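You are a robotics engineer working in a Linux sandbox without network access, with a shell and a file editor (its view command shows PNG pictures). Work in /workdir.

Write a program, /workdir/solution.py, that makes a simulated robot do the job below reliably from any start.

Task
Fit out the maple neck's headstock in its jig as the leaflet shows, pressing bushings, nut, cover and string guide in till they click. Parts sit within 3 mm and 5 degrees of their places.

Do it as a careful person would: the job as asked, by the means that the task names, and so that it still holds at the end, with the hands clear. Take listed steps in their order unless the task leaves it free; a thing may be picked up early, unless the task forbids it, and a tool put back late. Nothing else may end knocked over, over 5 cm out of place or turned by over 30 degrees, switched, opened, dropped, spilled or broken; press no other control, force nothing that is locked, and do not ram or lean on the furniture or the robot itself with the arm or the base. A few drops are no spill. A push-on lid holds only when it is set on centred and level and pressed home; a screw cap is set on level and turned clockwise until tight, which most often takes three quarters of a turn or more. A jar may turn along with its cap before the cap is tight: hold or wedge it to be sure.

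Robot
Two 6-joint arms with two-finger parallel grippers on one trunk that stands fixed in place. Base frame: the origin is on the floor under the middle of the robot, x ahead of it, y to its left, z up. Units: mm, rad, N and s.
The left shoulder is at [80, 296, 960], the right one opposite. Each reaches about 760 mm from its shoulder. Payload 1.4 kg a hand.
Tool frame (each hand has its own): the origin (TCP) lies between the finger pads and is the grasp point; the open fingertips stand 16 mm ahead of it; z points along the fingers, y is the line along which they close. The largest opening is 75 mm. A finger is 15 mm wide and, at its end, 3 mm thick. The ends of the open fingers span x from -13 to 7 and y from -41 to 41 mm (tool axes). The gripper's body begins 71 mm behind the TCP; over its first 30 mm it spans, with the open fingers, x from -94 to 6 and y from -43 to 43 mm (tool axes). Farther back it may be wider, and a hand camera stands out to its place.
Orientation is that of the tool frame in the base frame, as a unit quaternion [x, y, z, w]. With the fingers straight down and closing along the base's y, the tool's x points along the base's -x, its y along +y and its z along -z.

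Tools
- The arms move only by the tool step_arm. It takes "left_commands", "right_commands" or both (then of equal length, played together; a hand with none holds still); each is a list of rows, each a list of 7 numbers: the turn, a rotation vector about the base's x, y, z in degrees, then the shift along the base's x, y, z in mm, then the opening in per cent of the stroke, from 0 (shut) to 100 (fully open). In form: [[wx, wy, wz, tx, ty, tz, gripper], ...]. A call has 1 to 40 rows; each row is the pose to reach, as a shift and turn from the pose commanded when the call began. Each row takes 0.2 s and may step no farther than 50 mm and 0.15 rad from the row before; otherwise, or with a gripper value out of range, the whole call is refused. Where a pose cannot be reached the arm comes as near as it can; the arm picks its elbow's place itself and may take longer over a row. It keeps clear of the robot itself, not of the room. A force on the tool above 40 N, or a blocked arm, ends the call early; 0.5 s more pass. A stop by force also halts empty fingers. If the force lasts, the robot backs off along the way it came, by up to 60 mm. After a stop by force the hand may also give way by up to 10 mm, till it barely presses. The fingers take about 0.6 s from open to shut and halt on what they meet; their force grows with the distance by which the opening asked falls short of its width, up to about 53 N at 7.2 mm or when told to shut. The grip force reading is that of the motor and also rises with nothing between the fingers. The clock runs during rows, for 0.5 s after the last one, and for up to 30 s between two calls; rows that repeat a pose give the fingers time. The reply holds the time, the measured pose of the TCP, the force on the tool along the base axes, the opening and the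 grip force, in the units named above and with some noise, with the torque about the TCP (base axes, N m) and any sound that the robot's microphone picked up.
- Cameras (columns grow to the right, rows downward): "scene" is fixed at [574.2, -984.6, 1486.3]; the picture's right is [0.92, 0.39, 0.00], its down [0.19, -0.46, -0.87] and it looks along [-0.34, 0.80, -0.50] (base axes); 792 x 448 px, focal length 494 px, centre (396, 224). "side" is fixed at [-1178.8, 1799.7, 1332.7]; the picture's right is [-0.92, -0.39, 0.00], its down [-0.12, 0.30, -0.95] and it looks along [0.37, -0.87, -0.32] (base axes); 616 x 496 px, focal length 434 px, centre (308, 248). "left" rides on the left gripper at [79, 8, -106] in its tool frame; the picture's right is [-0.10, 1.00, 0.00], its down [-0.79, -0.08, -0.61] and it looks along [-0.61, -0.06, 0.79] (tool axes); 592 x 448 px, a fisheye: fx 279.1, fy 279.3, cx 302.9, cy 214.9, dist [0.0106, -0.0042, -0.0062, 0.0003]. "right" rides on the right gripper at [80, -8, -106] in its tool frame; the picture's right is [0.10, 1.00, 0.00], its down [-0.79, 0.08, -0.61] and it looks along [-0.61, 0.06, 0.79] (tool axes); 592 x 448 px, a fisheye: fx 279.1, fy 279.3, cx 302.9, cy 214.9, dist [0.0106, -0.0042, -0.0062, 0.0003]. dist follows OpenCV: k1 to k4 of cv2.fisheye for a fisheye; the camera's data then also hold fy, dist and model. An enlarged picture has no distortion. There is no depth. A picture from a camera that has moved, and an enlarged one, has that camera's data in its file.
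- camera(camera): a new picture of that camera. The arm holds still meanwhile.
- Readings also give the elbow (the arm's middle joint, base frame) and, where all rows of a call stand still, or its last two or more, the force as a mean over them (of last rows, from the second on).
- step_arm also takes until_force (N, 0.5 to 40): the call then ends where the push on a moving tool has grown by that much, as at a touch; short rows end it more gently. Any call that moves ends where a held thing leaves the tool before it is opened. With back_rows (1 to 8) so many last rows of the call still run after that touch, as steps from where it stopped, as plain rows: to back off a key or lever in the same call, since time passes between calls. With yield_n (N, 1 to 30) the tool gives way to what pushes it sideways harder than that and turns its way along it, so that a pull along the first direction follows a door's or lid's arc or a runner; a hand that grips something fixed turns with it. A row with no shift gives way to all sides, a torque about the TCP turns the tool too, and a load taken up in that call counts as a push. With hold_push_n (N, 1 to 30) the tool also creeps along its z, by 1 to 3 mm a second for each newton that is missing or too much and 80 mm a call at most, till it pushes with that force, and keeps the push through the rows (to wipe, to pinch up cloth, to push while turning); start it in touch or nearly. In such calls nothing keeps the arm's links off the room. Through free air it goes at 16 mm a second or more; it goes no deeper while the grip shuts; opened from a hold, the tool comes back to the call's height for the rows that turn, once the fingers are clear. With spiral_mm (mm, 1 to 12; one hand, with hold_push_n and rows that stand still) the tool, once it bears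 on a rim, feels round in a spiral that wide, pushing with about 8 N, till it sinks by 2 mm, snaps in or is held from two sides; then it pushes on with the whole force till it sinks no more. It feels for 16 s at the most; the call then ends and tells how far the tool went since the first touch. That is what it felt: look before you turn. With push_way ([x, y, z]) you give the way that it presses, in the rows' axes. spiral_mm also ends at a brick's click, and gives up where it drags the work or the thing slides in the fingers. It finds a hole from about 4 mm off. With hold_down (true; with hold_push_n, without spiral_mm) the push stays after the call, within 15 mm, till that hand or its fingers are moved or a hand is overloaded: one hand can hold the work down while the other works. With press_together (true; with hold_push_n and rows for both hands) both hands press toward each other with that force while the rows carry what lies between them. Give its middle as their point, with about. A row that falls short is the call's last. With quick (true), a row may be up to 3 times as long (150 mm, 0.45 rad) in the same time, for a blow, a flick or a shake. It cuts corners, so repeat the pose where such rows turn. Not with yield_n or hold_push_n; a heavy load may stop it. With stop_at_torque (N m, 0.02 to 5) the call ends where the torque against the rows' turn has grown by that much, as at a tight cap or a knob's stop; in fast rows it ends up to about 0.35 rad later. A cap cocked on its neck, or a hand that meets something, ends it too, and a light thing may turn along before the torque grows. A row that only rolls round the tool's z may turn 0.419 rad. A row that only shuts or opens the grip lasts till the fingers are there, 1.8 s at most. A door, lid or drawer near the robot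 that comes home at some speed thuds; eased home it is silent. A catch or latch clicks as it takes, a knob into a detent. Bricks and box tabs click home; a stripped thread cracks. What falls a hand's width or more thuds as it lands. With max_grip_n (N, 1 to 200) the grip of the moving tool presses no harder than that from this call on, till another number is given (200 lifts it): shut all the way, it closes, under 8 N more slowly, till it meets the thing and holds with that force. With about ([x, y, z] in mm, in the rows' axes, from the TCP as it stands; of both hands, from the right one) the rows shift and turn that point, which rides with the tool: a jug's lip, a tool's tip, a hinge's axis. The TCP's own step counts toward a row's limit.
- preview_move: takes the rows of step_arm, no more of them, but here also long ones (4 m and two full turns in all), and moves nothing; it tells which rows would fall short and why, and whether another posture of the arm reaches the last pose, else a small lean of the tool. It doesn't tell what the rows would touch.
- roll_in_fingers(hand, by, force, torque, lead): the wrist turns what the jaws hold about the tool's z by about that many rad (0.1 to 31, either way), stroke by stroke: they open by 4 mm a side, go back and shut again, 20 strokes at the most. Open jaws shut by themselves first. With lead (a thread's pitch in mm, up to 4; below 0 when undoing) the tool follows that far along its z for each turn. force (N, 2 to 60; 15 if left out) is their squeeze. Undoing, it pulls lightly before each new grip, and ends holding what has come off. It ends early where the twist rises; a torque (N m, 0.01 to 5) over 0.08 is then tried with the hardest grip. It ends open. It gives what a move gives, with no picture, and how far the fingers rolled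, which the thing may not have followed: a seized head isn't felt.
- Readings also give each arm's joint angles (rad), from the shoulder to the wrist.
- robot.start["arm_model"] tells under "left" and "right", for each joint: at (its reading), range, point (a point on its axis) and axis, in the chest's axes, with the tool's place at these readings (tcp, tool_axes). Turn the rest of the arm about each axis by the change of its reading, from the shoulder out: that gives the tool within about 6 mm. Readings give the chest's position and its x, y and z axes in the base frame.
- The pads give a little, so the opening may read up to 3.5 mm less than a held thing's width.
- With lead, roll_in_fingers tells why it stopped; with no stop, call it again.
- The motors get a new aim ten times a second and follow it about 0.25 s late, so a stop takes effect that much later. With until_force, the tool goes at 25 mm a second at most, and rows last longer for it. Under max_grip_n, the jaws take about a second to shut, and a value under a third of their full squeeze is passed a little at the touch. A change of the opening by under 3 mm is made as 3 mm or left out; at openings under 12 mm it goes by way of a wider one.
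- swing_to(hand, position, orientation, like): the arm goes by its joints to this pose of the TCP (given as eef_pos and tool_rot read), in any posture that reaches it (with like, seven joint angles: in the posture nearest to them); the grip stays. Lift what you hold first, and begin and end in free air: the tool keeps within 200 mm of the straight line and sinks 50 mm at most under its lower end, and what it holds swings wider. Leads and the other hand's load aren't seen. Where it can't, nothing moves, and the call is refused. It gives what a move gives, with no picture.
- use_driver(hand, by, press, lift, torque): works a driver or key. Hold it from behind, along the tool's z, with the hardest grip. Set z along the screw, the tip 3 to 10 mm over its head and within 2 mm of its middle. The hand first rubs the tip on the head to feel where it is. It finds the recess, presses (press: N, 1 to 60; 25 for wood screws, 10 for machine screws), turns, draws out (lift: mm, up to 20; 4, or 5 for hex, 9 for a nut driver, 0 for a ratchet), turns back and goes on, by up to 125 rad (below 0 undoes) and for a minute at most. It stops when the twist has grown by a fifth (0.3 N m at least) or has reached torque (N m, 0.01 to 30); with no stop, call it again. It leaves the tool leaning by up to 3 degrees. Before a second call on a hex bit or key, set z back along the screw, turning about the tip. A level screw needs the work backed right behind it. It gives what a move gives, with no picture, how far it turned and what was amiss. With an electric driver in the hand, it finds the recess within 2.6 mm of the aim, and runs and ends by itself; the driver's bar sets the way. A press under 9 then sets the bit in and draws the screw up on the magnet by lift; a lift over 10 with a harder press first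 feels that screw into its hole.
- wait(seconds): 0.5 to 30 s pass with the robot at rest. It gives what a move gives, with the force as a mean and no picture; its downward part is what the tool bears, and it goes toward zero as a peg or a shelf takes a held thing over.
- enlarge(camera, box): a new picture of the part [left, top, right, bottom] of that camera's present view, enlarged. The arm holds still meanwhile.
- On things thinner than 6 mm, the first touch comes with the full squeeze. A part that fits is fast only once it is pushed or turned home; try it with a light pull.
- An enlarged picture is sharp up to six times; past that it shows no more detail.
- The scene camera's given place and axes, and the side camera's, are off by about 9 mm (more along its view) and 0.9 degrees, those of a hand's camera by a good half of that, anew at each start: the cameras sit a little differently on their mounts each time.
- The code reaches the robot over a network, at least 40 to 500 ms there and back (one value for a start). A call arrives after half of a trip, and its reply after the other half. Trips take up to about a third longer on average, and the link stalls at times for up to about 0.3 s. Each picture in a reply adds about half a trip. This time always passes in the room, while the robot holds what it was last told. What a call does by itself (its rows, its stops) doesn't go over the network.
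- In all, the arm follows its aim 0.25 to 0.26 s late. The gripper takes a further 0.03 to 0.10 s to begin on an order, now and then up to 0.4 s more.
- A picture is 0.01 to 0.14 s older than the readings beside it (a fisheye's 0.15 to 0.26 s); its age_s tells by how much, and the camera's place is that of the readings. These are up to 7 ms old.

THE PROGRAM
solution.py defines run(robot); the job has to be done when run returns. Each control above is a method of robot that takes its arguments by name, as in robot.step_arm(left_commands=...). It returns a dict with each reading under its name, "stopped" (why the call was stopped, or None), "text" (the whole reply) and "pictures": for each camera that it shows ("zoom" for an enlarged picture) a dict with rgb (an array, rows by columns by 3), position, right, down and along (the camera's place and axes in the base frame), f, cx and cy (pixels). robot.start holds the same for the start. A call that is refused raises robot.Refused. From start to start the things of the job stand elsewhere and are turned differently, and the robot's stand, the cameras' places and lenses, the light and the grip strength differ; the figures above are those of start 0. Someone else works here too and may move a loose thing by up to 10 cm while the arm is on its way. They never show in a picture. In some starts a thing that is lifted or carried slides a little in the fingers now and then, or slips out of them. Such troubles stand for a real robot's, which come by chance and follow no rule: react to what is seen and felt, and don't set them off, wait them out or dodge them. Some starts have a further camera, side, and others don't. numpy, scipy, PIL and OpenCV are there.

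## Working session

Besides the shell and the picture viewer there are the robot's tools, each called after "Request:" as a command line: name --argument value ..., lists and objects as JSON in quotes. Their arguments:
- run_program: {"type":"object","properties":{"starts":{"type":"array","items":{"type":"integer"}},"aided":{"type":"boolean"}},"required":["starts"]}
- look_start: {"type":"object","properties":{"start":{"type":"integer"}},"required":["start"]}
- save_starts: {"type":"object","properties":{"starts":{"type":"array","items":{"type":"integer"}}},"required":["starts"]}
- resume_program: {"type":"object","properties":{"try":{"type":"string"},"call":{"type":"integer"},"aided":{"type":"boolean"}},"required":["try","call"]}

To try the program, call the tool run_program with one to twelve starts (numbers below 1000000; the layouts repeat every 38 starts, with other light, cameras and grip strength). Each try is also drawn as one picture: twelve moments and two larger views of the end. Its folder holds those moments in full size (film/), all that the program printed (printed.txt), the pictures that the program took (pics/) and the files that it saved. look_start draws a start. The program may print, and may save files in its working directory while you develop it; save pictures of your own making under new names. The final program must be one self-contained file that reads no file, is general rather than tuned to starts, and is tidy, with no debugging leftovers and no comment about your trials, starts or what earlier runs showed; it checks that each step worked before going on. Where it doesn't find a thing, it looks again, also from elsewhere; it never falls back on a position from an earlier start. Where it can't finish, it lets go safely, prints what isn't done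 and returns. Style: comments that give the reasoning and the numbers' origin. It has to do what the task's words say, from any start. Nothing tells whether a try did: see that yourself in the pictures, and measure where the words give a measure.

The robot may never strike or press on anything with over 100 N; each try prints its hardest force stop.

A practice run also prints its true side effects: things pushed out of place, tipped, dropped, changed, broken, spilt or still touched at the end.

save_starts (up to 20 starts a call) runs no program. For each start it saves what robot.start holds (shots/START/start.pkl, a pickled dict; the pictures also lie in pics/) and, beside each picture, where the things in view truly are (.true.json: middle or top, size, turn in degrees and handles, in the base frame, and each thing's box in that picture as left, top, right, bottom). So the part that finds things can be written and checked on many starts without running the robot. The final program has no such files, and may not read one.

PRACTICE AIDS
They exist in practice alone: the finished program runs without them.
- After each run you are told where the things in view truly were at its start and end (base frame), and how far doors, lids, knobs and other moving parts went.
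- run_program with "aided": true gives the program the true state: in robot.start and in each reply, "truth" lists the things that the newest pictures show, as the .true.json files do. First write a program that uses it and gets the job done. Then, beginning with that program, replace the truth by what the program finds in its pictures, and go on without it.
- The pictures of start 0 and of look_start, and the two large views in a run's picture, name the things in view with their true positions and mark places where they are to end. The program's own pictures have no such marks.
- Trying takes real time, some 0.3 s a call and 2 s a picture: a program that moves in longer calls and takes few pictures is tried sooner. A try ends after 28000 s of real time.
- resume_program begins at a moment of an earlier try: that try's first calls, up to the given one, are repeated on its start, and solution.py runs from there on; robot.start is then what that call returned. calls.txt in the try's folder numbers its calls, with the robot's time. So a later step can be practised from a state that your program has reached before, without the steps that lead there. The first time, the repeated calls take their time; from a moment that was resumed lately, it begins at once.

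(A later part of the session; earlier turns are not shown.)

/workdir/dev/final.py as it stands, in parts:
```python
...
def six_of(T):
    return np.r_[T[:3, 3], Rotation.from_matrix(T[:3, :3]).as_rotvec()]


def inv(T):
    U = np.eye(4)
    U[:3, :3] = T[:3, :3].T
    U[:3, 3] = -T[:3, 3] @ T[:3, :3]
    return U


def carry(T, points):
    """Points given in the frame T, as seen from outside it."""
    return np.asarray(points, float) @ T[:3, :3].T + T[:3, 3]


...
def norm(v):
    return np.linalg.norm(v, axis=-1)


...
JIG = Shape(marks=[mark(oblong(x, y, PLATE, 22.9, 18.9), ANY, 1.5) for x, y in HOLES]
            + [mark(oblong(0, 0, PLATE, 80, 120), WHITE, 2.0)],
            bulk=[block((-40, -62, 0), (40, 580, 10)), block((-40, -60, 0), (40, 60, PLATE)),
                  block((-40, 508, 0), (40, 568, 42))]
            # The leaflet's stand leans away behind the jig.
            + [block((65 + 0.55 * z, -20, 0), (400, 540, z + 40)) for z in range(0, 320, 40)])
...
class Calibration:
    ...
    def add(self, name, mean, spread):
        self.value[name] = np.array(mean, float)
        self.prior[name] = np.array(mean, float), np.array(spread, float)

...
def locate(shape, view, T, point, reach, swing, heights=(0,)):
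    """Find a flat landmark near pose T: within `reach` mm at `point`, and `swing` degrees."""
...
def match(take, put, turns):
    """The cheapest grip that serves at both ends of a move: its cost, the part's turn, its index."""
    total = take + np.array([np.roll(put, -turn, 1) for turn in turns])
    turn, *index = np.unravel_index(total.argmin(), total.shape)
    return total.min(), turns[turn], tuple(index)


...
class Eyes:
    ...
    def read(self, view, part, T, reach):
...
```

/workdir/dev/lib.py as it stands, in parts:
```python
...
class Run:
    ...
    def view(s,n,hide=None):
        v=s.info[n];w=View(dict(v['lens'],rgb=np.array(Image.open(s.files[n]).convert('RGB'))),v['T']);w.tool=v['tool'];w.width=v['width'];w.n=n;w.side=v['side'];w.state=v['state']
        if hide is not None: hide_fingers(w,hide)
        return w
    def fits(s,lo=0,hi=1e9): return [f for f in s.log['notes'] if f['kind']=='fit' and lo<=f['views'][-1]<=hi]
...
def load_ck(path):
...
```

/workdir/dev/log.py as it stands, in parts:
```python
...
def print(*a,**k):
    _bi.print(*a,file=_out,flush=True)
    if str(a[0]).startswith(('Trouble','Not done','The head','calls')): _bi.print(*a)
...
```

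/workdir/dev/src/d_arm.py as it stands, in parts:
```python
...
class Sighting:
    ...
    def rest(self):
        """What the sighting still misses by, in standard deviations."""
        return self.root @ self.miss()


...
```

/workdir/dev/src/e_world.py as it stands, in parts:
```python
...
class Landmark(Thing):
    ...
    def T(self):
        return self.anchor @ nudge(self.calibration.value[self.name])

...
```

```bash
cd /workdir; cp dev/final_v1.py solution.py; grep -n -E "line|seated|sight|move|MISHAP|see |hint|inspect|scan|find" runs/058_start21/dev.txt | cut -c1-170 | sed -n 1,400p | grep -v "see \(bush\|nut\|string\|truss\)" | tail -90
```

```text
1:find [ 297.8  -227.67  740.56   -1.77    5.31    1.89] 0.9867724867724867 378
2:sight right (0, 20, 14.0) 25 -40 [ 1.27 -2.99 -0.61] 1.00 326 chi 0.3
3:sight right (0, 20, 14.0) 0 50 [2.05 3.95 0.41] 1.00 324 chi 1.0
4:sight right (0, 80, 14.0) 30 0 [0.51 0.22 0.23] 1.00 262 chi 0.7
5:sight right (0, 100, 14.0) 15 80 [0.85 0.4  0.17] 0.98 199 chi 1.3
6:sight right (0, 20, 14.0) 10 -80 [-0.02 -0.22 -0.21] 0.99 343 chi 1.1
7:sight right (0, 260, 26.0) 25 -40 [-1.02 -0.28  0.9 ] 0.98 141 chi 1.7
8:find [ 551.58 -250.59  741.4    -0.05   -0.11    0.25] 0.9849056603773585 530
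9:sight right (0, 0, 22.0) 35 -35 [-2.88 -0.4  -1.81] 0.92 528 chi 2.3
10:sight right (0, 0, 22.0) 30 40 [-0.64 -0.16 -0.54] 0.94 526 chi 1.5
11:sight right (0, 0, 22.0) 30 0 [-0.95 -0.46 -1.14] 0.97 530 chi 2.5
12:sight right (0, 0, 22.0) 10 0 [3.26 0.33 0.57] 0.98 529 chi 8.0
14:sight left (0, 500, 26.0) 5 0 [-11.95   4.64   1.74] 0.86 254 chi 0.2
15:sight left (0, 500, 26.0) 25 -40 [0.62 0.41 2.2 ] 0.81 214 chi 0.8
16:sight left (0, 480, 26.0) 0 50 [-1.51 -1.3   0.17] 0.88 173 chi 0.6
17:sight left (0, 430, 26.0) 30 0 [ 0.15 -0.99 -0.01] 0.91 207 chi 1.4
18:sight left (0, 400, 26.0) 15 80 [-0.47  0.16  0.65] 0.93 230 chi 1.5
19:sight left (0, 480, 26.0) 10 -80 [ 0.34 -0.34 -0.07] 0.79 222 chi 1.2
20:sight left (0, 260, 26.0) 25 -40 [-1.09 -1.03  0.28] 0.97 189 chi 1.7
22:sight left (0, 538, 42) 15 0 [-0.22  0.38 -2.6 ] 0.96 180 chi 5.1
23:sight left (0, 538, 42) 30 -30 [-0.2   0.03 -0.74] 0.97 180 chi 2.1
24:sight left (0, 210, 12.0) 5 0 [ 0.26  0.41 -1.16] 1.00 153 chi 1.6
25:sight left (0, -55, 12.0) 5 0 [-0.08 -0.1  -0.83] 0.95 143 chi 1.4
35:scan right [ 442.37 -198.73  740.  ] 10
36:   see machine head [ 451.87   -2.83  739.97   -0.      0.01 -160.07] 0.89 242
37:   see machine head [418.67 -63.66 739.99   0.    -0.1   -3.29] 0.96 245
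38:   see machine head [ 413.21 -117.11  739.98   -0.18   -0.08   11.87] 0.87 228
39:   see machine head [ 538.81 -367.58  739.99   -0.02    0.09   44.92] 0.88 246
40:   see machine head [ 418.2  -223.25  740.      0.06   -0.05  -18.44] 0.90 213
41:   see machine head [ 393.81 -361.38  740.01    0.01    0.05  160.03] 0.85 241
43:move machine head [ 413.21 -117.11  739.98   -0.18   -0.08   11.87] cost 0.13 right [ 563.31 -194.87  756.76   -0.01   -0.06    2.77] True tilt 15 lean 0
44:   see machine head [ 413.07 -117.88  739.95   -0.32   -0.04   11.96] 0.94 224
55:   line [ 1.48  0.63  0.62  0.03 -0.   -0.1 ] 0.63 205
56:   seated machine head [ 1.73 -0.21  0.22  0.15 -0.02 -0.03] 0.97 173
57:move machine head [ 418.2  -223.25  740.      0.06   -0.05  -18.44] cost 0.13 right [ 565.15 -232.83  756.77   -0.01   -0.06    2.77] True tilt 15 lean 0
58:   see machine head [ 418.46 -223.37  740.     -0.04   -0.05  -18.4 ] 0.78 232
77:   line [ 2.61  0.64  0.25 -0.02 -0.01  0.01] 0.97 193
78:   seated machine head [-0.25  0.21 -0.04  0.07 -0.05  0.1 ] 0.98 172
79:move machine head [418.67 -63.66 739.99   0.    -0.1   -3.29] cost 0.14 right [ 566.98 -270.79  756.78   -0.01   -0.06    2.77] True tilt 15 lean 0
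80:   see machine head [418.06 -64.32 740.01  -0.04  -0.02  -2.67] 0.86 222
91:   line [ 0.55 -1.14  0.44  0.02  0.   -0.21] 0.68 161
92:   seated machine head [ 2.15 -0.16  0.31  0.02 -0.08 -0.11] 0.96 170
93:   line [ 2.18 -0.28  0.63 -0.08  0.03 -0.04] 0.63 230
94:   line [ 0.38  0.35  0.55  0.14  0.   -0.05] 0.67 202
95:   seated machine head [ 1.87 -0.09  0.05  0.26 -0.43 -0.12] 0.88 383
96:move machine head [ 451.87   -2.83  739.97   -0.      0.01 -160.07] cost 0.03 right [ 521.36 -196.9   756.72    0.09   -0.02 -177.23] True tilt 10 lean 0
97:   see machine head [ 453.19   -2.25  739.95    0.17   -0.04 -160.03] 0.97 238
108:   line [ 2.28  0.71  0.31  0.04  0.   -0.01] 0.98 121
109:   seated machine head [-0.02 -0.08 -0.39  0.11 -0.3   0.18] 0.98 185
110:move machine head [ 393.81 -361.38  740.01    0.01    0.05  160.03] cost 0.03 right [ 523.2  -234.86  756.73    0.09   -0.02 -177.23] True tilt 10 lean 0
111:   see machine head [ 394.23 -361.94  739.98    0.07    0.16  159.81] 0.90 240
130:   line [ 1.8   0.3   0.03  0.08  0.11 -0.21] 0.97 110
131:   seated machine head [-0.06  0.04 -0.21  0.07 -0.31 -0.07] 0.99 210
132:move machine head [ 538.81 -367.58  739.99   -0.02    0.09   44.92] cost 0.20 right [ 525.03 -272.81  756.74    0.09   -0.02 -177.23] True tilt 10 lean 0
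133:   see machine head [ 541.26 -369.18  740.05   -0.12   -0.06   45.35] 0.92 261
144:   line [ 1.62  0.56  0.4   0.06  0.02 -0.03] 0.91 92
145:   seated machine head [-0.24  0.01  0.03  0.07  0.05 -0.46] 0.99 206
146:   line [ 1.68  0.3   0.81 -0.02  0.05 -0.1 ] 0.73 183
147:   line [ 2.18  0.26  0.63  0.07  0.06 -0.11] 0.73 159
148:   seated machine head [-2.06  0.03  0.4  -0.1   0.04  0.19] 0.92 323
149:   seated machine head [ 2.2  -0.15  0.21  0.26 -0.52 -0.27] 0.79 302
150:   seated machine head [ 2.   -0.21  0.07 -0.12 -0.37  0.06] 0.80 304
151:   seated machine head [-2.28 -0.03  0.42 -0.17  0.12 -0.26] 0.85 340
152:   seated machine head [ 1.88  0.15  0.16  0.03 -0.31  0.14] 0.89 375
153:   seated machine head [-2.08  0.09  0.44 -0.08 -0.03 -0.04] 0.89 367
154:   see machine head [ 523.59 -196.37  756.71   -0.17    0.12 -177.16] 0.97 206
155:scan right [ 521.37 -196.82  740.  ] 10
156:   hint [ 521.37 -196.82  767.81] [([539.0, -195.0, 783.0], 143, 0.55), ([532.0, -197.0, 771.0], 92, 0.35)]
157:   hint [ 556.37 -196.82  767.81] [([559.0, -195.0, 777.0], 0, 0.72), ([539.0, -196.0, 783.0], 146, 0.55)]
158:   hint [ 538.87 -166.51  755.81] [([536.0, -182.0, 777.0], 0, 0.31), ([545.0, -188.0, 773.0], 109, 0.19)]
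159:   hint [ 503.87 -166.51  755.81] [([498.0, -174.0, 751.0], 89, 0.41), ([511.0, -185.0, 771.0], 101, 0.34)]
```

```bash
cd /workdir; sed -n 1,175p dev/src/d_arm.py; grep -n "def locate" -A22 dev/src/e_world.py
```

```text
# --------------------------------------------------------------------------- calibration

class Sighting:
    """One measurement: the names of the unknowns that it bears on, what it misses by, and its weight."""

    def __init__(self, names, miss, root):
        self.names, self.miss, self.root, self.slopes = names, miss, root, None

    def rest(self):
        """What the sighting still misses by, in standard deviations."""
        return self.root @ self.miss()


class Calibration:
    """Least squares over everything the hand cameras have seen of the neck, the jig and the fingers.

    The arms read some mm and degrees off, differently each time. The unknowns are named
    blocks of numbers: each arm's errors and the poses of the things that serve as landmarks.
    """

    def __init__(self):
        self.value, self.prior, self.sightings = {}, {}, []

    def add(self, name, mean, spread):
        self.value[name] = np.array(mean, float)
        self.prior[name] = np.array(mean, float), np.array(spread, float)

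    def slopes(self, names, miss):
        base, columns = miss(), []
        for name in names:
            value = self.value[name]
            for k in range(len(value)):
                value[k] += 1e-4
                columns.append((miss() - base) / 1e-4)
                value[k] -= 1e-4
        return np.array(columns).T

    def observe(self, names, miss, covariance):
        """`miss()` should be zero, within `covariance`, once the blocks `names` are right."""
        self.sightings.append(Sighting(names, miss, np.linalg.inv(np.linalg.cholesky(covariance))))
        for sighting in self.sightings[-8:]:  # older ones' slopes have settled
            sighting.slopes = self.slopes(sighting.names, sighting.rest)
        ends = dict(zip(self.value, np.cumsum([len(v) for v in self.value.values()])))
        index = {name: np.arange(end - len(self.value[name]), end) for name, end in ends.items()}
        mean, spread = (np.concatenate(column) for column in zip(*self.prior.values()))
        for round_ in range(4):
            normal = np.diag(spread ** -2)
            pull = (mean - np.concatenate(list(self.value.values()))) / spread ** 2
            for sighting in self.sightings:
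                where, rest = np.concatenate([index[name] for name in sighting.names]), sighting.rest()
                # A sighting that stays far off (a bad fit) loses its say.
                weight = 1 if round_ == 0 and sighting is self.sightings[-1] else 1 / (1 + (rest @ rest / 25) ** 2)
                normal[np.ix_(where, where)] += weight * sighting.slopes.T @ sighting.slopes
                pull[where] -= weight * sighting.slopes.T @ rest
            step = np.linalg.solve(normal, pull)
            for name in self.value:
                self.value[name] += step[index[name]]
        return norm(self.sightings[-1].rest())


# --------------------------------------------------------------------------- the arms

def hand_at(place, tilt=0.0, yaw=0.0, lean=0.0):
    """A tool pose: fingers down and closing along y, tilted outward, leaning sideways, then turned."""
    return shift(*place) @ spin(z=yaw) @ spin(x=lean) @ spin(y=180 - tilt)


class Arm:
    """One arm with its camera. Poses given to it and read from it are true ones, as calibrated."""

    JOINTS = [0, 1, 3, 4, 5, 6]  # the third of the seven listed joints is a dummy
    # Measured by moving each joint to and fro: a joint stops this far (rad) short of its aim,
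    FRICTION = np.array([4.3, 20, 9, 9, 8.3, 7.3]) / 1000
    DROOP = np.array([0, 3.2, 3, 0.4, 0, 0]) / 1000  # and its weight carries it this much farther down.
    STIFFNESS = np.array([80, 80, 80, 10, 10, 10])  # N m / rad, from pressing on the bench

    def __init__(self, robot, side, calibration):
        self.robot, self.side, self.calibration = robot, side, calibration
        start, model = robot.start, robot.start['arm_model'][side]
        chest = shift(*start['chest position'])
        self.home = np.array(model['at'])[self.JOINTS]
        self.limits = np.array(model['range'])[self.JOINTS]
        self.limits[2, 0] = 0.24  # here the elbow is stretched out
        self.pivots = carry(chest, model['point'])[self.JOINTS]
        self.axes = unit(np.array(model['axis'])[self.JOINTS])
        self.twists = np.zeros((6, 4, 4))  # each joint's motion as a matrix, for Rodrigues' formula
        self.twists[:, :3, :3] = np.cross(np.eye(3), self.axes[:, None])
        self.twists[:, :3, 3] = np.cross(self.pivots, self.axes)
        self.tool_home = chest @ pose(model['tcp'], Rotation.from_matrix(np.transpose(model['tool_axes'])).as_rotvec())
        self.q = self.q_aim = self.home
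        self.aim = None  # the pose last commanded, in the robot's own terms; None while unknown
        self.meant = self.home  # the joint readings that this command is to bring about
        self.sense = np.zeros(6)  # which way each joint moved last
        self.opening, self.load, self.force = 75.0, 0.0, np.zeros(3)  # mm, N, N
        self.held = None  # the pose, in the tool's frame, of what the hand holds
        self.part, self.pinched = None, 0.0  # that part, and the opening that was read on it
        self.clicked = False
        self.partner = None  # the other arm
        self.take(start)
        self.lens = start['pictures'][side]
        axes = Rotation.from_matrix(np.transpose([self.lens[k] for k in ('right', 'down', 'along')]))
        self.mount = inv(self.forward(self.q)[0]) @ pose(self.lens['position'], axes.as_rotvec())
        # The errors: joint zeros, sag for each 100 mm of lever, play, the base's pose, the camera's.
        calibration.add(side, np.r_[[0] * 6, 0, 2, -0.5, 4, 4, 0, -2.8, -0.8, -0.3, 0, -1, -1, [0] * 12] / 1000,
                        np.r_[[0.03] * 6, [0.002] * 6, [0.001] * 6, 4, 4, 10, 0.02, 0.02, 0.005, [5] * 3, [0.015] * 3])

    # ---- the robot's own model

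    def forward(self, q):
        """The tool's pose at these joint angles (one set or many), and how it moves with each joint."""
        angle = (q - self.home)[..., None, None]
        links = np.eye(4) + np.sin(angle) * self.twists + (1 - np.cos(angle)) * (self.twists @ self.twists)
        chain = np.stack(list(itertools.accumulate(np.moveaxis(links, -3, 0), np.matmul)), -3)
        T = chain[..., 5, :, :] @ self.tool_home
        axes = (chain[..., :3, :3] @ self.axes[..., None])[..., 0]
        pivots = (chain[..., :3, :3] @ self.pivots[..., None])[..., 0] + chain[..., :3, 3]
        return T, np.swapaxes(np.concatenate([np.cross(axes, T[..., None, :3, 3] - pivots), axes], -1), -1, -2)

    def inverse(self, T, q=None, within=0.05):
        """Joint angles that come `within` so many mm of the pose(s), starting from `q`; NaN where there are none."""
        if q is None:
            out = T[..., :2, 3] - self.pivots[0, :2]
            bearing = np.arctan2(out[..., 1], out[..., 0])
            roll = wrap(bearing - np.arctan2(-T[..., 0, 1], T[..., 1, 1]))
            side = self.axes[0, 2]  # the left arm's angles count the other way round
            q = np.stack(np.broadcast_arrays(side * bearing, 0.6, 1.4, 0.9, np.pi / 2, side * roll), -1)
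        weight = np.repeat([1, 200], 3)
        for _ in range(25):
            now, jacobian = self.forward(q)
            miss, jacobian = gap(now, T) * weight, jacobian * weight[:, None]
            if np.all(norm(miss) < 0.01):
                break
            across = np.swapaxes(jacobian, -1, -2)
            damping = (1 + 80 * norm(miss))[..., None, None] * np.eye(6)  # steadies it where the pose is out of reach
            q = q + np.linalg.solve(across @ jacobian + damping, across @ miss[..., None])[..., 0]
            q = np.clip(q, *(self.limits + (-0.1, 0.1)).T)  # true angles may lie beyond the read ones
        return np.where(norm(miss)[..., None] < within, q, np.nan)

    # ---- the calibrated model

    def slip(self, q, sense):
        """How far the true joint angles lie from the readings `q`."""
        zero, sag, play = self.calibration.value[self.side][:18].reshape(3, 6)
        T, jacobian = self.forward(q)
        middle = T[..., :3, :3] @ (-44, 0, -100)  # of the hand, whose weight bends the arm
        lever = jacobian[..., 4, :] * middle[..., :1] - jacobian[..., 3, :] * middle[..., 1:2] - jacobian[..., 2, :]
        return zero + sag * lever / 100 + play * sense

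    def base(self):
        shoulder = shift(*self.pivots[0])
        return shoulder @ nudge(self.calibration.value[self.side][18:24]) @ inv(shoulder)

    def camera_mount(self):
        return self.mount @ nudge(self.calibration.value[self.side][24:])

    def state(self):
        """The joint readings, and toward which side the motors pull."""
        # No weight loads the base joint, so it stays on the side of its play that it last moved to.
        return self.q, np.r_[self.sense[0], np.tanh((self.q_aim - self.q) / 0.003)[1:]]

    def joints(self, state=None):
        q, sense = state or self.state()
        return q + self.slip(q, sense)

    def tool(self, state=None):
        return self.base() @ self.forward(self.joints(state))[0]

    def camera(self, state=None):
        return self.tool(state) @ self.camera_mount()

    def angles(self, T, within=0.05):
        """True joint angles for true pose(s); NaN if out of reach."""
        return self.inverse(inv(self.base()) @ T, within=within)

214:def locate(shape, view, T, point, reach, swing, heights=(0,)):
215-    """Find a flat landmark near pose T: within `reach` mm at `point`, and `swing` degrees."""
216-    found = []
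217-    for height in heights:
218-        poses = turned(raised(T, height), point, np.linspace(-swing, swing, 2 * int(swing / 1.5) + 1))
219-        found.append(search(shape, view, poses, reach, 1.5 if reach > 30 else 1.0))
220-    spread, slack = (10, 10, 10, 0.06, 0.06, 0.06), 3.5 if len(heights) > 1 else 2.0
221-    fits = [Fit(shape, [view], guess, spread, slack, frame=shift(*point))
222-            for guess, _ in sorted(found, key=lambda guess: -guess[1])[:2]]
223-    return max(fits, key=lambda fit: fit.support)
224-
225-
226-def recognise(kind, view, poses, reach, floor):
227-    """The fit of a part that lies within `reach` mm of one of the poses, as high up as they do."""
228-    shape = kind.shape
229-    guess, _ = search(shape, view, poses, reach, 0.6, floor)
230-    yaw = 0.1 if len(kind.yaws(guess)) > 1 else 0.001
231-    T = Fit(shape, [view], guess, (3, 3, 1, 0.1, 0.1, yaw), 2.0, floor, frame=shift(*guess[:3, 3])).T
232-    # One picture tells the direction of a part well and its distance badly, so it is slid along
233-    # the line of sight till it rests on its ground. A standing part's lean under 5 degrees is noise.
234-    turn, middle = gap(guess, T)[3:], carry(T, kind.middle)
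235-    leaning = norm(turn[:2]) > 0.09 or abs(guess[2, 2]) < 0.99
236-    if not leaning:
```

```bash
cd /workdir; cat > dev/t_line.py <<'E'
import glob,re,numpy as np,sys
np.set_printoptions(precision=2,suppress=True,linewidth=170)
for d in sorted(glob.glob('runs/05[1368]_*')):
    try: L=open(d+'/dev.txt').read().split('\n')
    except: continue
    ph=0;R={(p,k):[] for p in (0,1) for k in('line','base')};chi=[]
    for l in L:
        if l.startswith('== checkpoint 3'): ph=1
        m=re.match(r'\s+(line|base) \[(.*)\] (\S+) (\d+)',l)
        if m: R[ph,m[1]].append([*map(float,m[2].split()),float(m[3]),int(m[4])])
        m=re.match(r'sight right.*chi (\S+)',l)
        if m: chi.append(float(m[1]))
    s=d[5:].ljust(14)+'chi %4.1f '%max(chi)
    for k,v in R.items():
        v=np.array(v)
        if len(v): s+='| %s%d n%2d max %.1f sup min %.2f med %.2f '%(k[1],k[0],len(v),np.hypot(v[:,0],v[:,1]).max(),v[:,6].min(),np.median(v[:,6]))
    print(s)
E
python3 dev/t_line.py
```

```text
051_start47   chi  1.8 | line0 n 9 max 0.6 sup min 0.94 med 0.97 | base0 n 6 max 0.5 sup min 0.91 med 0.97 | line1 n33 max 2.5 sup min 0.95 med 1.00 | base1 n10 max 1.6 sup min 0.96 med 0.99 
051_start76   chi  1.6 | line0 n 9 max 1.2 sup min 0.95 med 0.98 | base0 n 6 max 0.6 sup min 0.88 med 0.97 | line1 n35 max 1.6 sup min 0.89 med 0.99 | base1 n10 max 1.1 sup min 0.93 med 0.98 
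051_start77   chi  1.6 | line0 n 9 max 1.8 sup min 0.77 med 0.97 | base0 n 6 max 1.0 sup min 0.79 med 0.96 | line1 n35 max 3.0 sup min 0.96 med 0.99 | base1 n11 max 2.2 sup min 0.93 med 0.98 
051_start79   chi  3.0 | line0 n12 max 1.2 sup min 0.95 med 0.98 | base0 n 6 max 0.5 sup min 0.95 med 0.96 | line1 n40 max 1.6 sup min 0.92 med 0.99 | base1 n17 max 1.0 sup min 0.94 med 0.98 
051_start81   chi  2.3 | line0 n12 max 0.6 sup min 0.93 med 0.97 | base0 n 6 max 0.5 sup min 0.92 med 0.97 | line1 n35 max 2.7 sup min 0.87 med 0.99 | base1 n16 max 1.6 sup min 0.95 med 0.98 
051_start82   chi  1.6 | line0 n 9 max 1.4 sup min 0.97 med 0.98 | base0 n 6 max 0.5 sup min 0.93 med 0.95 | line1 n35 max 1.6 sup min 0.89 med 0.97 | base1 n10 max 1.6 sup min 0.91 med 0.98 
051_start83   chi  1.7 | line0 n 9 max 1.1 sup min 0.95 med 0.98 | base0 n 6 max 0.5 sup min 0.93 med 0.98 | line1 n43 max 2.1 sup min 0.88 med 0.99 | base1 n30 max 1.3 sup min 0.41 med 1.00 
051_start85   chi  2.0 | line0 n 9 max 0.9 sup min 0.91 med 0.97 | base0 n 6 max 0.7 sup min 0.93 med 0.97 | line1 n35 max 1.8 sup min 0.93 med 0.99 | base1 n 9 max 1.5 sup min 0.92 med 0.99 
051_start87   chi  1.6 | line0 n 9 max 1.1 sup min 0.92 med 0.96 | base0 n 6 max 0.9 sup min 0.57 med 0.96 | line1 n35 max 2.0 sup min 0.89 med 1.00 | base1 n10 max 1.7 sup min 0.97 med 0.99 
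051_start88   chi  1.4 | line0 n 9 max 1.5 sup min 0.92 med 0.97 | base0 n 6 max 1.1 sup min 0.93 med 0.97 | line1 n35 max 2.5 sup min 0.94 med 0.99 | base1 n11 max 1.7 sup min 0.96 med 0.99 
051_start92   chi  1.7 | line0 n 9 max 0.5 sup min 0.91 med 0.97 | base0 n 6 max 0.6 sup min 0.74 med 0.97 | line1 n35 max 2.1 sup min 0.94 med 1.00 | base1 n15 max 1.7 sup min 0.96 med 0.98 
051_start94   chi  1.7 | line0 n 9 max 2.4 sup min 0.91 med 0.97 | base0 n 8 max 2.6 sup min 0.20 med 0.96 | line1 n35 max 6.7 sup min 0.61 med 0.98 | base1 n13 max 2.2 sup min 0.95 med 0.99 
053_start152  chi  1.7 | line0 n 9 max 1.4 sup min 0.91 med 0.97 | base0 n 6 max 0.5 sup min 0.90 med 0.98 | line1 n48 max 2.4 sup min 0.71 med 0.99 | base1 n21 max 1.9 sup min 0.91 med 0.99 
053_start153  chi  2.2 | line0 n 9 max 1.4 sup min 0.77 med 0.97 | base0 n 6 max 0.6 sup min 0.77 med 0.96 | line1 n45 max 2.0 sup min 0.89 med 0.99 | base1 n10 max 1.9 sup min 0.96 med 0.99 
053_start154  chi  2.0 | line0 n 9 max 0.9 sup min 0.97 med 0.98 | base0 n 6 max 0.5 sup min 0.96 med 0.97 | line1 n51 max 2.1 sup min 0.88 med 0.99 | base1 n12 max 1.0 sup min 0.92 med 0.98 
053_start155  chi  2.1 | line0 n 9 max 1.3 sup min 0.93 med 0.97 | base0 n 6 max 0.8 sup min 0.92 med 0.96 | line1 n48 max 2.1 sup min 0.86 med 0.98 | base1 n24 max 1.9 sup min 0.91 med 0.98 
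053_start156  chi  1.8 | line0 n 9 max 1.2 sup min 0.94 med 0.98 | base0 n 6 max 1.0 sup min 0.97 med 0.97 | line1 n50 max 2.3 sup min 0.88 med 0.99 | base1 n28 max 2.9 sup min 0.06 med 0.99 
053_start157  chi  1.9 | line0 n 9 max 0.6 sup min 0.92 med 0.97 | base0 n 6 max 0.3 sup min 0.95 med 0.96 | line1 n44 max 16.6 sup min 0.08 med 0.99 | base1 n10 max 1.8 sup min 0.95 med 0.98 
053_start158  chi  1.9 | line0 n 9 max 0.9 sup min 0.97 med 0.98 | base0 n 6 max 0.3 sup min 0.95 med 0.97 | line1 n54 max 1.8 sup min 0.86 med 0.99 | base1 n13 max 1.3 sup min 0.96 med 1.00 
053_start159  chi  2.2 | line0 n 9 max 0.7 sup min 0.96 med 0.98 | base0 n 6 max 0.2 sup min 0.95 med 0.97 | line1 n45 max 2.3 sup min 0.89 med 1.00 | base1 n15 max 1.9 sup min 0.94 med 0.99 
053_start160  chi  1.8 | line0 n 9 max 0.6 sup min 0.94 med 0.96 | base0 n 6 max 0.8 sup min 0.89 med 0.95 | line1 n45 max 12.2 sup min 0.07 med 0.99 | base1 n11 max 1.4 sup min 0.88 med 0.99 
053_start161  chi  2.7 | line0 n 9 max 0.7 sup min 0.93 med 0.97 | base0 n 7 max 0.7 sup min 0.89 med 0.96 | line1 n44 max 2.0 sup min 0.89 med 0.99 | base1 n10 max 1.4 sup min 0.93 med 0.99 
053_start162  chi  2.9 | line0 n12 max 1.4 sup min 0.96 med 0.98 | base0 n 7 max 0.6 sup min 0.88 med 0.98 | line1 n47 max 2.9 sup min 0.79 med 0.99 | base1 n12 max 2.3 sup min 0.96 med 0.99 
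053_start163  chi  1.9 | line0 n 9 max 1.0 sup min 0.64 med 0.97 | base0 n 6 max 1.3 sup min 0.60 med 0.96 | line1 n45 max 5.9 sup min 0.42 med 1.00 | base1 n12 max 1.6 sup min 0.96 med 1.00 
056_start164  chi  1.6 | line0 n 9 max 0.7 sup min 0.94 med 0.97 | base0 n 6 max 0.8 sup min 0.93 med 0.97 | line1 n44 max 9.9 sup min 0.07 med 0.99 | base1 n11 max 1.1 sup min 0.95 med 0.99 
056_start165  chi  1.7 | line0 n 9 max 0.8 sup min 0.97 med 0.98 | base0 n 6 max 0.4 sup min 0.95 med 0.97 | line1 n47 max 1.4 sup min 0.91 med 0.99 | base1 n16 max 1.0 sup min 0.94 med 0.99 
056_start166  chi  2.0 | line0 n 9 max 1.6 sup min 0.94 med 0.97 | base0 n 6 max 0.8 sup min 0.95 med 0.97 | line1 n44 max 14.5 sup min 0.73 med 0.98 | base1 n13 max 2.0 sup min 0.94 med 0.99 
056_start167  chi  1.7 | line0 n 9 max 0.9 sup min 0.97 med 0.98 | base0 n 6 max 0.5 sup min 0.92 med 0.98 | line1 n44 max 11.1 sup min 0.02 med 1.00 | base1 n14 max 1.3 sup min 0.94 med 1.00 
056_start168  chi  1.1 | line0 n 9 max 0.7 sup min 0.90 med 0.96 | base0 n 6 max 0.7 sup min 0.70 med 0.97 | line1 n44 max 2.2 sup min 0.84 med 0.99 | base1 n15 max 2.2 sup min 0.85 med 0.96 
056_start169  chi  2.1 | line0 n 9 max 0.9 sup min 0.94 med 0.98 | base0 n 6 max 0.7 sup min 0.95 med 0.96 | line1 n41 max 2.0 sup min 0.94 med 1.00 | base1 n10 max 1.2 sup min 0.94 med 1.00 
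056_start170  chi  2.1 | line0 n 9 max 2.3 sup min 0.91 med 0.98 | base0 n 6 max 0.8 sup min 0.94 med 0.97 | line1 n44 max 4.4 sup min 0.92 med 0.99 | base1 n11 max 1.5 sup min 0.42 med 1.00 
056_start171  chi  1.4 | line0 n 9 max 0.6 sup min 0.94 med 0.96 | base0 n 6 max 0.4 sup min 0.92 med 0.97 | line1 n45 max 14.5 sup min 0.06 med 0.99 | base1 n28 max 1.7 sup min 0.94 med 1.00 
056_start190  chi  1.5 | line0 n 9 max 1.8 sup min 0.94 med 0.97 | base0 n 6 max 0.6 sup min 0.95 med 0.97 | line1 n44 max 2.4 sup min 0.71 med 0.99 | base1 n14 max 1.5 sup min 0.95 med 0.99 
056_start191  chi  1.7 | line0 n 9 max 1.4 sup min 0.79 med 0.97 | base0 n 6 max 0.8 sup min 0.73 med 0.97 | line1 n44 max 3.1 sup min 0.59 med 0.99 | base1 n10 max 2.0 sup min 0.00 med 0.97 
056_start192  chi  2.1 | line0 n 9 max 1.2 sup min 0.96 med 0.97 | base0 n 7 max 0.5 sup min 0.95 med 0.97 | line1 n44 max 2.1 sup min 0.87 med 0.99 | base1 n12 max 1.3 sup min 0.87 med 0.96 
056_start193  chi  1.8 | line0 n 9 max 1.1 sup min 0.97 med 0.98 | base0 n 6 max 0.8 sup min 0.94 med 0.97 | line1 n44 max 1.3 sup min 0.94 med 0.99 | base1 n14 max 1.3 sup min 0.88 med 0.99 
058_start21   chi  8.0 | line0 n10 max 2.7 sup min 0.63 med 0.73 | base0 n 8 max 2.1 sup min 0.62 med 0.97 
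058_start59   chi  3.5 | line0 n 9 max 3.8 sup min 0.63 med 0.96 | base0 n 6 max 1.9 sup min 0.95 med 0.97 
```

```bash
cd /workdir; cat > dev/t_line2.py <<'E'
exec(open('/workdir/dev/q.py').read())
for d in sys.argv[1:]:
    r=Run('runs/'+d)
    base=None
    fs=[f for f in r.fits() if f['shape']=='JIG']
    base=fs[-1]['T0']
    seen=set()
    for f in fs:
        n=f['views'][0]
        if n in seen: continue
        seen.add(n)
        v=r.view(n,8)
        P=carry(f['T0'],(0,0,22))
        w=locate(JIG,v,f['T0'],P,12,0)
        q,s=v.state
        print(n,'%.2f'%f['support'],'%.2f %3d'%(w.support,w.count),carry(w.T,(0,0,22))-carry(base,(0,0,22)),np.degrees(six_of(inv(base)@w.T)[3:]),'q',q,'s',s.round(1))
E
python3 dev/t_line2.py 058_start21 058_start59
```

```text
22 0.98 0.98 530 [  7.37 -16.73   1.65] [-0.04 -0.05 -2.52] q [0.1  0.84 0.89 1.32 1.58 0.06] s [ 1.   0.9  1.  -1.  -1.  -0.8]
24 0.92 0.92 528 [  4.07 -17.33  -1.44] [ 0.    0.03 -2.62] q [0.25 0.64 1.59 0.61 2.04 0.82] s [ 1.  -1.   0.6 -0.9  1.   0.9]
26 0.94 0.94 526 [  5.53 -16.46  -0.47] [-0.06  0.11 -2.29] q [ 0.01  0.64  1.58  0.6   1.24 -0.65] s [ 1.   1.  -0.4 -1.  -1.  -1. ]
28 0.97 0.97 530 [  5.03 -15.26  -1.13] [-0.15  0.1  -2.2 ] q [0.11 0.69 1.6  0.43 1.62 0.07] s [ 1.   1.   1.  -1.   1.   0.9]
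30 0.98 0.98 529 [  8.55 -11.74   0.61] [ 0.08  0.07 -1.83] q [0.09 1.08 0.76 1.23 1.58 0.06] s [ 1.   0.9  1.  -0.6 -1.  -0.6]
86 0.62 0.92 214 [ 2.71 -0.28  0.37] [ 0.09  0.05 -0.14] q [ 0.17  1.05  0.92  1.01  1.53 -0.14] s [ 1.  1.  1. -1. -1. -1.]
95 0.63 0.89 274 [3.71 0.8  0.52] [ 0.1   0.07 -0.11] q [ 0.17  1.03  0.85  1.09  1.53 -0.16] s [ 1.  -1.   0.9 -0.4  1.   1. ]
105 0.97 0.84 256 [1.76 0.1  0.26] [-0.01  0.11 -0.04] q [ 0.1   1.01  0.99  0.98  1.52 -0.21] s [ 1.  1.  1. -1. -1. -1.]
113 0.97 0.83 257 [1.69 0.05 0.36] [ 0.07  0.08 -0.02] q [ 0.09  0.99  1.03  0.96  1.5  -0.24] s [ 1.   1.  -0.9 -1.   1.  -0.8]
125 0.53 0.80 320 [2.59 0.78 0.21] [-0.04 -0.01 -0.  ] q [ 0.09  0.97  0.97  1.03  1.5  -0.23] s [-1.  -1.  -1.   1.  -0.9 -0.7]
133 0.98 0.82 211 [ 2.05 -0.38  0.47] [ 0.06 -0.01  0.  ] q [ 0.02  1.01  0.99  1.    1.5  -0.28] s [ 1.  1.  1. -1. -1. -1.]
143 0.68 0.80 263 [ 2.83 -1.05  0.47] [-0.13 -0.06 -0.22] q [ 0.02  0.96  0.96  1.05  1.49 -0.3 ] s [ 1.  -1.  -0.9  0.9 -1.  -0.6]
145 0.63 0.80 395 [ 3.74 -0.06  0.82] [ 0.12 -0.06 -0.05] q [0.03 1.02 0.87 1.16 1.74 0.71] s [ 1.   1.  -0.5  1.   1.   1. ]
147 0.67 0.79 387 [2.26 0.35 0.68] [ 0.11 -0.   -0.04] q [ 0.02  0.98  0.93  1.09  1.44 -0.5 ] s [ 1.  -1.   0.4 -1.  -1.  -0.9]
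158 0.99 0.82 225 [1.28 0.19 0.21] [-0.03  0.11 -0.1 ] q [ 0.19  0.94  1.11  1.02  1.55 -0.13] s [ 1.   1.   1.  -1.  -1.  -0.9]
168 0.98 0.83 234 [ 2.44  0.84 -0.09] [0.22 0.11 0.08] q [ 0.18  0.93  1.03  1.11  1.54 -0.13] s [-1.  -1.  -1.   1.   0.9 -1. ]
179 0.98 0.68 353 [ 0.89 -0.17  0.16] [-0.01  0.13 -0.03] q [0.1  0.91 1.17 0.99 1.58 0.05] s [ 1.   1.   0.9 -1.  -1.  -0.9]
187 0.97 0.73 332 [1.83 0.12 0.6 ] [ 0.    0.   -0.12] q [0.1  0.95 1.12 1.03 1.57 0.06] s [ 1.   0.5  1.  -1.  -1.   1. ]
197 0.97 0.79 303 [1.71 0.36 0.19] [-0.03  0.25 -0.29] q [0.11 0.91 1.07 1.11 1.59 0.06] s [ 1.  -1.  -1.   1.   1.   0.9]
208 1.00 0.77 235 [1.23 0.03 0.49] [ 0.13  0.11 -0.12] q [ 0.05  0.91  1.18  1.11  1.39 -1.31] s [ 1.   1.   1.  -1.  -1.  -0.8]
218 0.91 0.81 222 [1.6  0.72 0.28] [ 0.22 -0.13 -0.08] q [ 0.06  0.88  1.12  1.19  1.42 -1.3 ] s [-1. -1. -1.  1.  1. -1.]
220 0.73 0.68 477 [3.55 0.51 1.13] [ 0.16  0.16 -0.09] q [0.07 1.02 0.84 1.27 1.69 0.76] s [ 1.   1.  -0.9  0.4  1.   0.9]
222 0.73 0.74 484 [4.43 0.38 0.8 ] [ 0.08  0.07 -0.11] q [ 0.12  1.03  0.82  1.22  1.5  -0.41] s [ 1.   1.  -0.9 -0.9 -1.  -1. ]
22 0.98 0.98 530 [  6.82 -16.59   1.72] [ 0.08 -0.2  -2.86] q [0.1  0.83 0.93 1.31 1.58 0.05] s [ 1.  1. -1. -1. -1. -1.]
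24 0.97 0.97 530 [  3.54 -17.29  -1.25] [-0.   -0.04 -2.69] q [0.25 0.63 1.6  0.6  2.04 0.81] s [ 1.  -1.  -0.6  0.5  1.   1. ]
26 0.97 0.97 524 [  4.5  -17.37  -0.71] [ 0.11  0.17 -2.74] q [ 0.01  0.64  1.59  0.59  1.23 -0.66] s [ 1.   1.  -1.  -0.1 -1.  -1. ]
28 0.96 0.96 530 [  4.5  -15.89  -0.57] [-0.04 -0.04 -2.46] q [0.11 0.68 1.62 0.41 1.62 0.06] s [ 1.   1.  -0.6 -0.5  1.   0.8]
30 0.98 0.98 530 [  7.53 -12.26   0.62] [-0.02  0.08 -2.21] q [0.1  1.07 0.76 1.22 1.58 0.06] s [ 1.   1.   1.   0.5 -1.  -1. ]
87 0.98 0.91 222 [1.86 0.46 0.18] [ 0.    0.11 -0.16] q [ 0.17  1.05  0.91  1.02  1.53 -0.14] s [ 1.  1.  1. -1. -1. -1.]
96 0.63 0.89 283 [3.24 0.48 0.56] [ 0.02  0.02 -0.03] q [ 0.17  1.02  0.87  1.08  1.53 -0.13] s [ 1.  -1.  -1.   1.   1.   0.9]
104 0.98 0.84 266 [ 1.31 -0.03  0.13] [-0.07  0.12 -0.09] q [ 0.1   1.02  0.98  0.99  1.52 -0.22] s [ 1.   1.   1.  -1.  -1.  -0.9]
113 0.97 0.82 331 [ 2.45 -0.11  0.02] [-0.09  0.03 -0.15] q [ 0.09  0.97  0.96  1.04  1.51 -0.24] s [ 1.  -1.  -1.   1.   0.9  0.8]
121 0.95 0.78 213 [ 0.83 -0.09  0.01] [ 0.06  0.12 -0.07] q [ 0.02  1.    1.01  0.98  1.5  -0.29] s [ 1.   1.  -0.6 -1.  -1.  -0.9]
130 0.97 0.78 266 [2.19 0.03 0.27] [-0.03 -0.09 -0.08] q [ 0.02  0.97  0.95  1.05  1.49 -0.28] s [ 1.  -1.  -0.5  1.   1.   0.6]
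138 0.97 0.81 221 [0.29 0.2  0.38] [-0.91  0.32 -0.77] q [ 0.19  0.94  1.12  1.01  1.54 -0.13] s [ 1.   1.   0.1 -1.  -1.  -1. ]
148 0.96 0.83 244 [ 1.39  0.84 -0.2 ] [ 0.22  0.16 -0.06] q [ 0.18  0.91  1.06  1.09  1.54 -0.13] s [-1. -1. -1.  1. -1. -1.]
157 0.97 0.73 350 [ 0.5  -0.06 -0.06] [-0.01  0.23 -0.08] q [0.1  0.91 1.17 0.99 1.57 0.05] s [ 1.  1.  1. -1. -1. -1.]
168 0.98 0.79 314 [1.55 0.45 0.41] [ 0.02  0.07 -0.01] q [0.1  0.9  1.09 1.09 1.58 0.05] s [-1. -1. -1.  1.  1. -1.]
176 1.00 0.75 219 [0.37 0.01 0.23] [ 0.11  0.24 -0.06] q [ 0.05  0.9   1.2   1.09  1.39 -1.31] s [ 1.   1.   0.8 -1.  -0.9 -0.8]
185 1.00 0.74 218 [1.06 0.31 0.4 ] [ 0.21  0.12 -0.09] q [ 0.05  0.87  1.13  1.18  1.41 -1.29] s [-1. -1. -1.  1.  1. -1.]
187 0.47 0.73 469 [3.84 0.35 0.88] [ 0.18  0.21 -0.07] q [0.07 1.02 0.83 1.26 1.68 0.76] s [ 1.   1.  -0.5  0.9  1.   0.8]
189 0.74 0.73 482 [3.26 0.33 0.63] [ 0.15  0.18 -0.  ] q [ 0.11  1.04  0.8   1.23  1.5  -0.41] s [ 1.   0.7  1.  -1.  -1.  -1. ]
191 0.79 0.51 387 [3.93 2.75 0.87] [ 0.05  1.9  -0.07] q [ 0.21  1.09  0.77  1.25  1.32 -1.25] s [ 1.  1.  1. -1. -1. -1.]
```

```bash
cd /workdir; cat > dev/t_cal.py <<'E'
exec(open('/workdir/dev/q.py').read())
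np.set_printoptions(precision=1,linewidth=220)
for d in sorted(glob.glob('runs/05[68]_*')):
    j=load_ck(d+'/ck_1.pkl');c=j.calibration;v=c.value['right'];m,s=c.prior['right']
    print(d[5:].ljust(13),'jig',j.bench.jig.T[:2,3],'z',((v-m)/s))
    if '058' in d: print('   chi',np.array([norm(x.rest()) for x in c.sightings]),'\n   ',v[:6]*57.3)
E
python3 dev/t_cal.py; grep -n "class Landmark" -A45 dev/src/e_world.py; sed -n 175,383p dev/src/d_arm.py | grep -n "def sight_fingers" -A32
```

```text
056_start164  jig [ 515.6 -249. ] z [ 0.   0.1  0.3  0.9 -0.7 -2.4  0.   0.   0.5  0.1  0.5 -0.   0.   0.   0.1  0.1 -1.   0.7  0.   0.5 -0.3 -0.  -1.1 -0.  -1.4 -0.6 -1.4  0.3  0.7  0.1]
056_start165  jig [ 621.7 -288.4] z [ 0.7  0.3  0.1  0.1  0.2  1.   0.  -0.   0.1  0.1  0.6  0.   0.   0.2 -0.1 -0.5 -0.4  0.9 -0.3  0.7 -0.2  0.  -1.   0.1 -0.7 -0.3  1.5  0.5 -0.4 -1.1]
056_start166  jig [ 615.6 -267.5] z [-0.6  0.3  0.3  1.1  0.4 -1.2  0.  -0.1  0.6  0.5  0.1  0.  -0.  -0.5 -0.1 -0.3 -0.7  0.2  0.1  0.1 -0.2 -0.  -0.9 -0.1  0.2  1.2  1.1  0.3 -0.3 -0.6]
056_start167  jig [ 531.3 -249.9] z [ 0.5  0.2  0.1 -1.2  0.2 -2.9  0.   0.1  0.3  0.1 -0.1 -0.   0.   0.6  0.4  0.  -0.6 -0.  -0.2  0.  -0.2 -0.  -1.1  0.1  0.4 -0.3  0.9 -0.2  0.  -0.8]
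056_start168  jig [ 527.  -291.7] z [ 1.2  0.1  0.1 -0.6  1.3 -1.4  0.  -0.2  0.5  0.   0.2 -0.   0.   0.3  0.1 -0.2 -0.6  0.8 -0.3  0.9 -0.1  0.1 -0.6  0.2  0.4  1.   0.6 -0.1 -0.1  0.1]
056_start169  jig [ 618.  -301.6] z [ 0.2  0.4  0.3  0.6  0.6  1.2  0.  -0.1  0.2  0.2  0.5  0.   0.   0.  -0.3 -0.5 -0.5  0.5  0.   0.2 -0.1 -0.1 -1.2  0.  -0.1  0.2  0.7  0.5  0.2 -0.3]
056_start170  jig [ 589.6 -287.6] z [ 1.2  0.1 -0.1 -2.1  1.   0.2  0.   0.1  0.6  0.1  0.4  0.   0.   0.7  0.1  0.3 -0.6  1.2 -0.3  0.3 -0.1 -0.1 -0.9  0.2 -0.3 -0.  -1.7  0.2  0.2  0.5]
056_start171  jig [ 527.8 -291.7] z [ 0.8  0.6 -0.4 -0.2  0.3 -0.6  0.  -0.3  0.7  0.2  0.3  0.   0.   0.4  0.2  0.2 -0.4  0.5 -0.2  0.4 -0.2  0.  -1.   0.1  0.6  1.9  0.4 -0.7 -0.2  0.2]
056_start190  jig [ 612.7 -142.4] z [ 0.6  0.3 -0.2  1.4 -0.1  0.8  0.  -0.5  0.5  0.8 -0.1 -0.   0.  -0.3 -0.1 -0.3 -0.6 -0.2 -0.2 -0.2 -0.3 -0.  -0.5  0.1 -0.1 -0.1 -0.2 -0.1 -0.1  0.2]
056_start191  jig [ 564.6 -301.5] z [ 0.2  0.   0.1  1.3  0.2  0.7  0.   0.1  0.4  0.3  0.1 -0.   0.  -0.3 -0.2  0.1 -0.6  1.  -0.1 -0.  -0.4  0.1 -0.8  0.   0.8 -0.3  0.9  0.  -0.9  0.5]
056_start192  jig [ 630.3 -237.1] z [ 1.   0.8 -0.1 -1.2  0.6 -0.7  0.  -0.5  0.1 -0.   0.4 -0.   0.   0.4 -0.1 -0.2 -0.1  0.7 -0.4  0.5  0.   0.2 -1.1  0.2  0.3  0.4 -0.1  0.1  0.4  0.4]
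056_start193  jig [ 615.9 -249.3] z [ 0.2  0.2  0.2  1.   0.   0.2  0.  -0.2  0.3 -0.3  0.4 -0.   0.  -0.2  0.1 -0.  -0.2  0.3 -0.1 -0.3 -0.2 -0.2 -0.8  0.   0.4  0.1  0.3  0.2  0.2 -0.1]
058_start21   jig [ 544.2 -233.8] z [ 1.4 -0.2 -0.  -3.3  0.2  1.5  0.   0.2  0.4  0.4  0.3 -0.   0.   0.5  0.2 -0.3 -0.9  0.9 -0.6 -0.8  0.1 -0.2 -0.5  0.2 -0.2 -0.4  0.5  0.7 -0.  -0. ]
   chi [ 1.4  0.9  2.3  1.   2.2  1.2  2.1  7.9  1.6  1.3  1.5 14.2  0.3  2.   1.4  1.8  2.3  2.5  1.9  2.3  1.   4.5  2.   1.5  1.4] 
    [ 2.4 -0.3 -0.  -5.6  0.3  2.5]
058_start59   jig [ 544.8 -233.8] z [ 1.4 -0.2 -0.1 -3.1  0.2  1.5  0.   0.1  0.   0.2 -0.1  0.   0.   1.   0.2 -0.7 -0.6  0.3 -0.7 -0.9  0.  -0.2 -0.3  0.2  0.8  0.9  2.1 -0.1  0.1  0.2]
   chi [ 3.6  1.1  2.3  1.4  1.8  2.   1.9  5.2  1.2  1.2  1.8 10.4  0.6  1.2  1.4  1.6  1.6  1.2  1.6  1.9  0.5  3.4  1.8  2.   1. ] 
    [ 2.4 -0.4 -0.2 -5.4  0.4  2.6]
122:class Landmark(Thing):
123-    """A thing that lies level on the bench and whose pose is part of the calibration."""
124-
125-    def __init__(self, calibration, shape, T):
126-        self.calibration, self.shape, self.name = calibration, shape, len(calibration.value)
127-        self.anchor = shift(T[0, 3], T[1, 3], BENCH) @ spin(z=yaw_of(T))
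128-        calibration.add(self.name, np.zeros(6), (100, 100, 0.4, 0.0005, 0.001, 0.3))
129-
130-    @property
131-    def T(self):
132-        return self.anchor @ nudge(self.calibration.value[self.name])
133-
134-    def sighted(self, view, fit):
135-        """Feed a fit to the calibration. Gives how far off it stays, in standard deviations."""
136-        seen = inv(view.T) @ fit.T
137-        # What the arm's model leaves out: about 0.3 mm and 1.5 mrad at the fingertips.
138-        tips = inv(fit.T) @ view.tool
139-        spread = np.array([six_of(tips @ nudge(row) @ inv(tips)) for row in np.diag([0.3] * 3 + [0.0015] * 3)])
140-        covariance = np.linalg.inv(fit.info + np.diag([1e-4] * 3 + [1] * 3)) + spread.T @ spread
141-        return self.calibration.observe([view.arm.side, self.name],
142-                                        functools.partial(self.miss, view.arm, view.state, seen), covariance)
143-
144-    def miss(self, arm, state, seen):
145-        return six_of(inv(arm.camera(state) @ seen) @ self.T)
146-
147-
148-class Bench:
149-    """What is known to be where."""
150-
151-    def __init__(self):
152-        self.neck = self.jig = self.rack = None
153-        # After a mishap, chance has a say in the choice of grips, and tool poses that have failed are shunned.
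154-        self.whim, self.dice, self.shunned = 0.0, np.random.default_rng(0), []
155-        self.parts = [Thing(kind.shape, kind=kind) for kind in [HEADS] * 6 + [BUSHINGS] * 6 + [NUTS, COVERS, GUIDES]]
156-
157-    def all_of(self, kind):
158-        return [part for part in self.parts if part.kind is kind]
159-
160-    def loose(self, kind):
161-        return [part for part in self.all_of(kind) if part.seat is None and part.T is not None]
162-
163-    def things(self, skip=None):
164-        return [thing for thing in [self.neck, self.jig, self.rack, *self.parts]
165-                if thing is not None and thing is not skip and thing.T is not None]
166-
167-    @staticmethod
167:    def sight_fingers(self):
168-        """Learn where the camera sits from the fingertips, which must stand against a light ground."""
169-        shape = fingers(round(self.width, 1))
170-        view = self.look(carry(self.tool(), [(0, side * (self.width / 2 + 12), 0) for side in (-1, 1)]))
171-        view.T = self.camera_mount()
172-        fit = Fit(shape, [view], np.eye(4), (3, 3, 3, 0.02, 0.02, 0.02), 3.0)
173-        if fit.support > 0.6:
174-            covariance = np.linalg.inv(fit.info + np.eye(6) * 1e-3) + np.diag([0.1] * 3 + [0.005] * 3) ** 2
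175-            self.calibration.observe([self.side], functools.partial(self.mount_miss, inv(view.T) @ fit.T), covariance)
176-        return fit
177-
178-
179-def run_arms(plans):
180-    """Command each arm's joint aims (lists of one length), one to a row."""
181-    plans = {arm: np.array([arm.q_aim, *aims]) for arm, aims in plans.items()}
182-    ways = np.array([gap(*(arm.forward(q)[0] for q in (aims[:-1], aims[1:]))) for arm, aims in plans.items()])
183-    turns = np.array([np.abs(np.diff(aims, axis=0)).max(1) for aims in plans.values()])
184-    # A row may step 50 mm and 0.15 rad.
185-    counts = np.max([norm(ways[..., :3]) / 45, norm(ways[..., 3:]) / 0.135, turns / 0.25], (0, 1)).astype(int) + 1
186-    plans = {arm: np.vstack([np.linspace(a, b, count + 1)[1:] for a, b, count in zip(aims, aims[1:], counts)])
187-             for arm, aims in plans.items()}
188-    for first in range(0, counts.sum(), 40):  # a call takes 40 rows
189-        commands, ends = {}, {}
190-        for arm, aims in plans.items():
191-            commands[arm.side + '_commands'], poses = arm.rows(aims[first:first + 40])
192-            ends[arm] = poses[-1], aims[first:first + 40][-1]
193-        reply = arm.call('step_arm', **commands)
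194-        for arm in plans:
195-            arm.take(reply)
196-            arm.aim, arm.q_aim = ends[arm]
197-        astray = first + 40 >= counts.sum() and any(arm.astray() for arm in plans)
198-        print('   ASTRAY') if astray else None  # DEV
199-        if reply['stopped'] or 'out of reach' in reply['text'] or astray:
```

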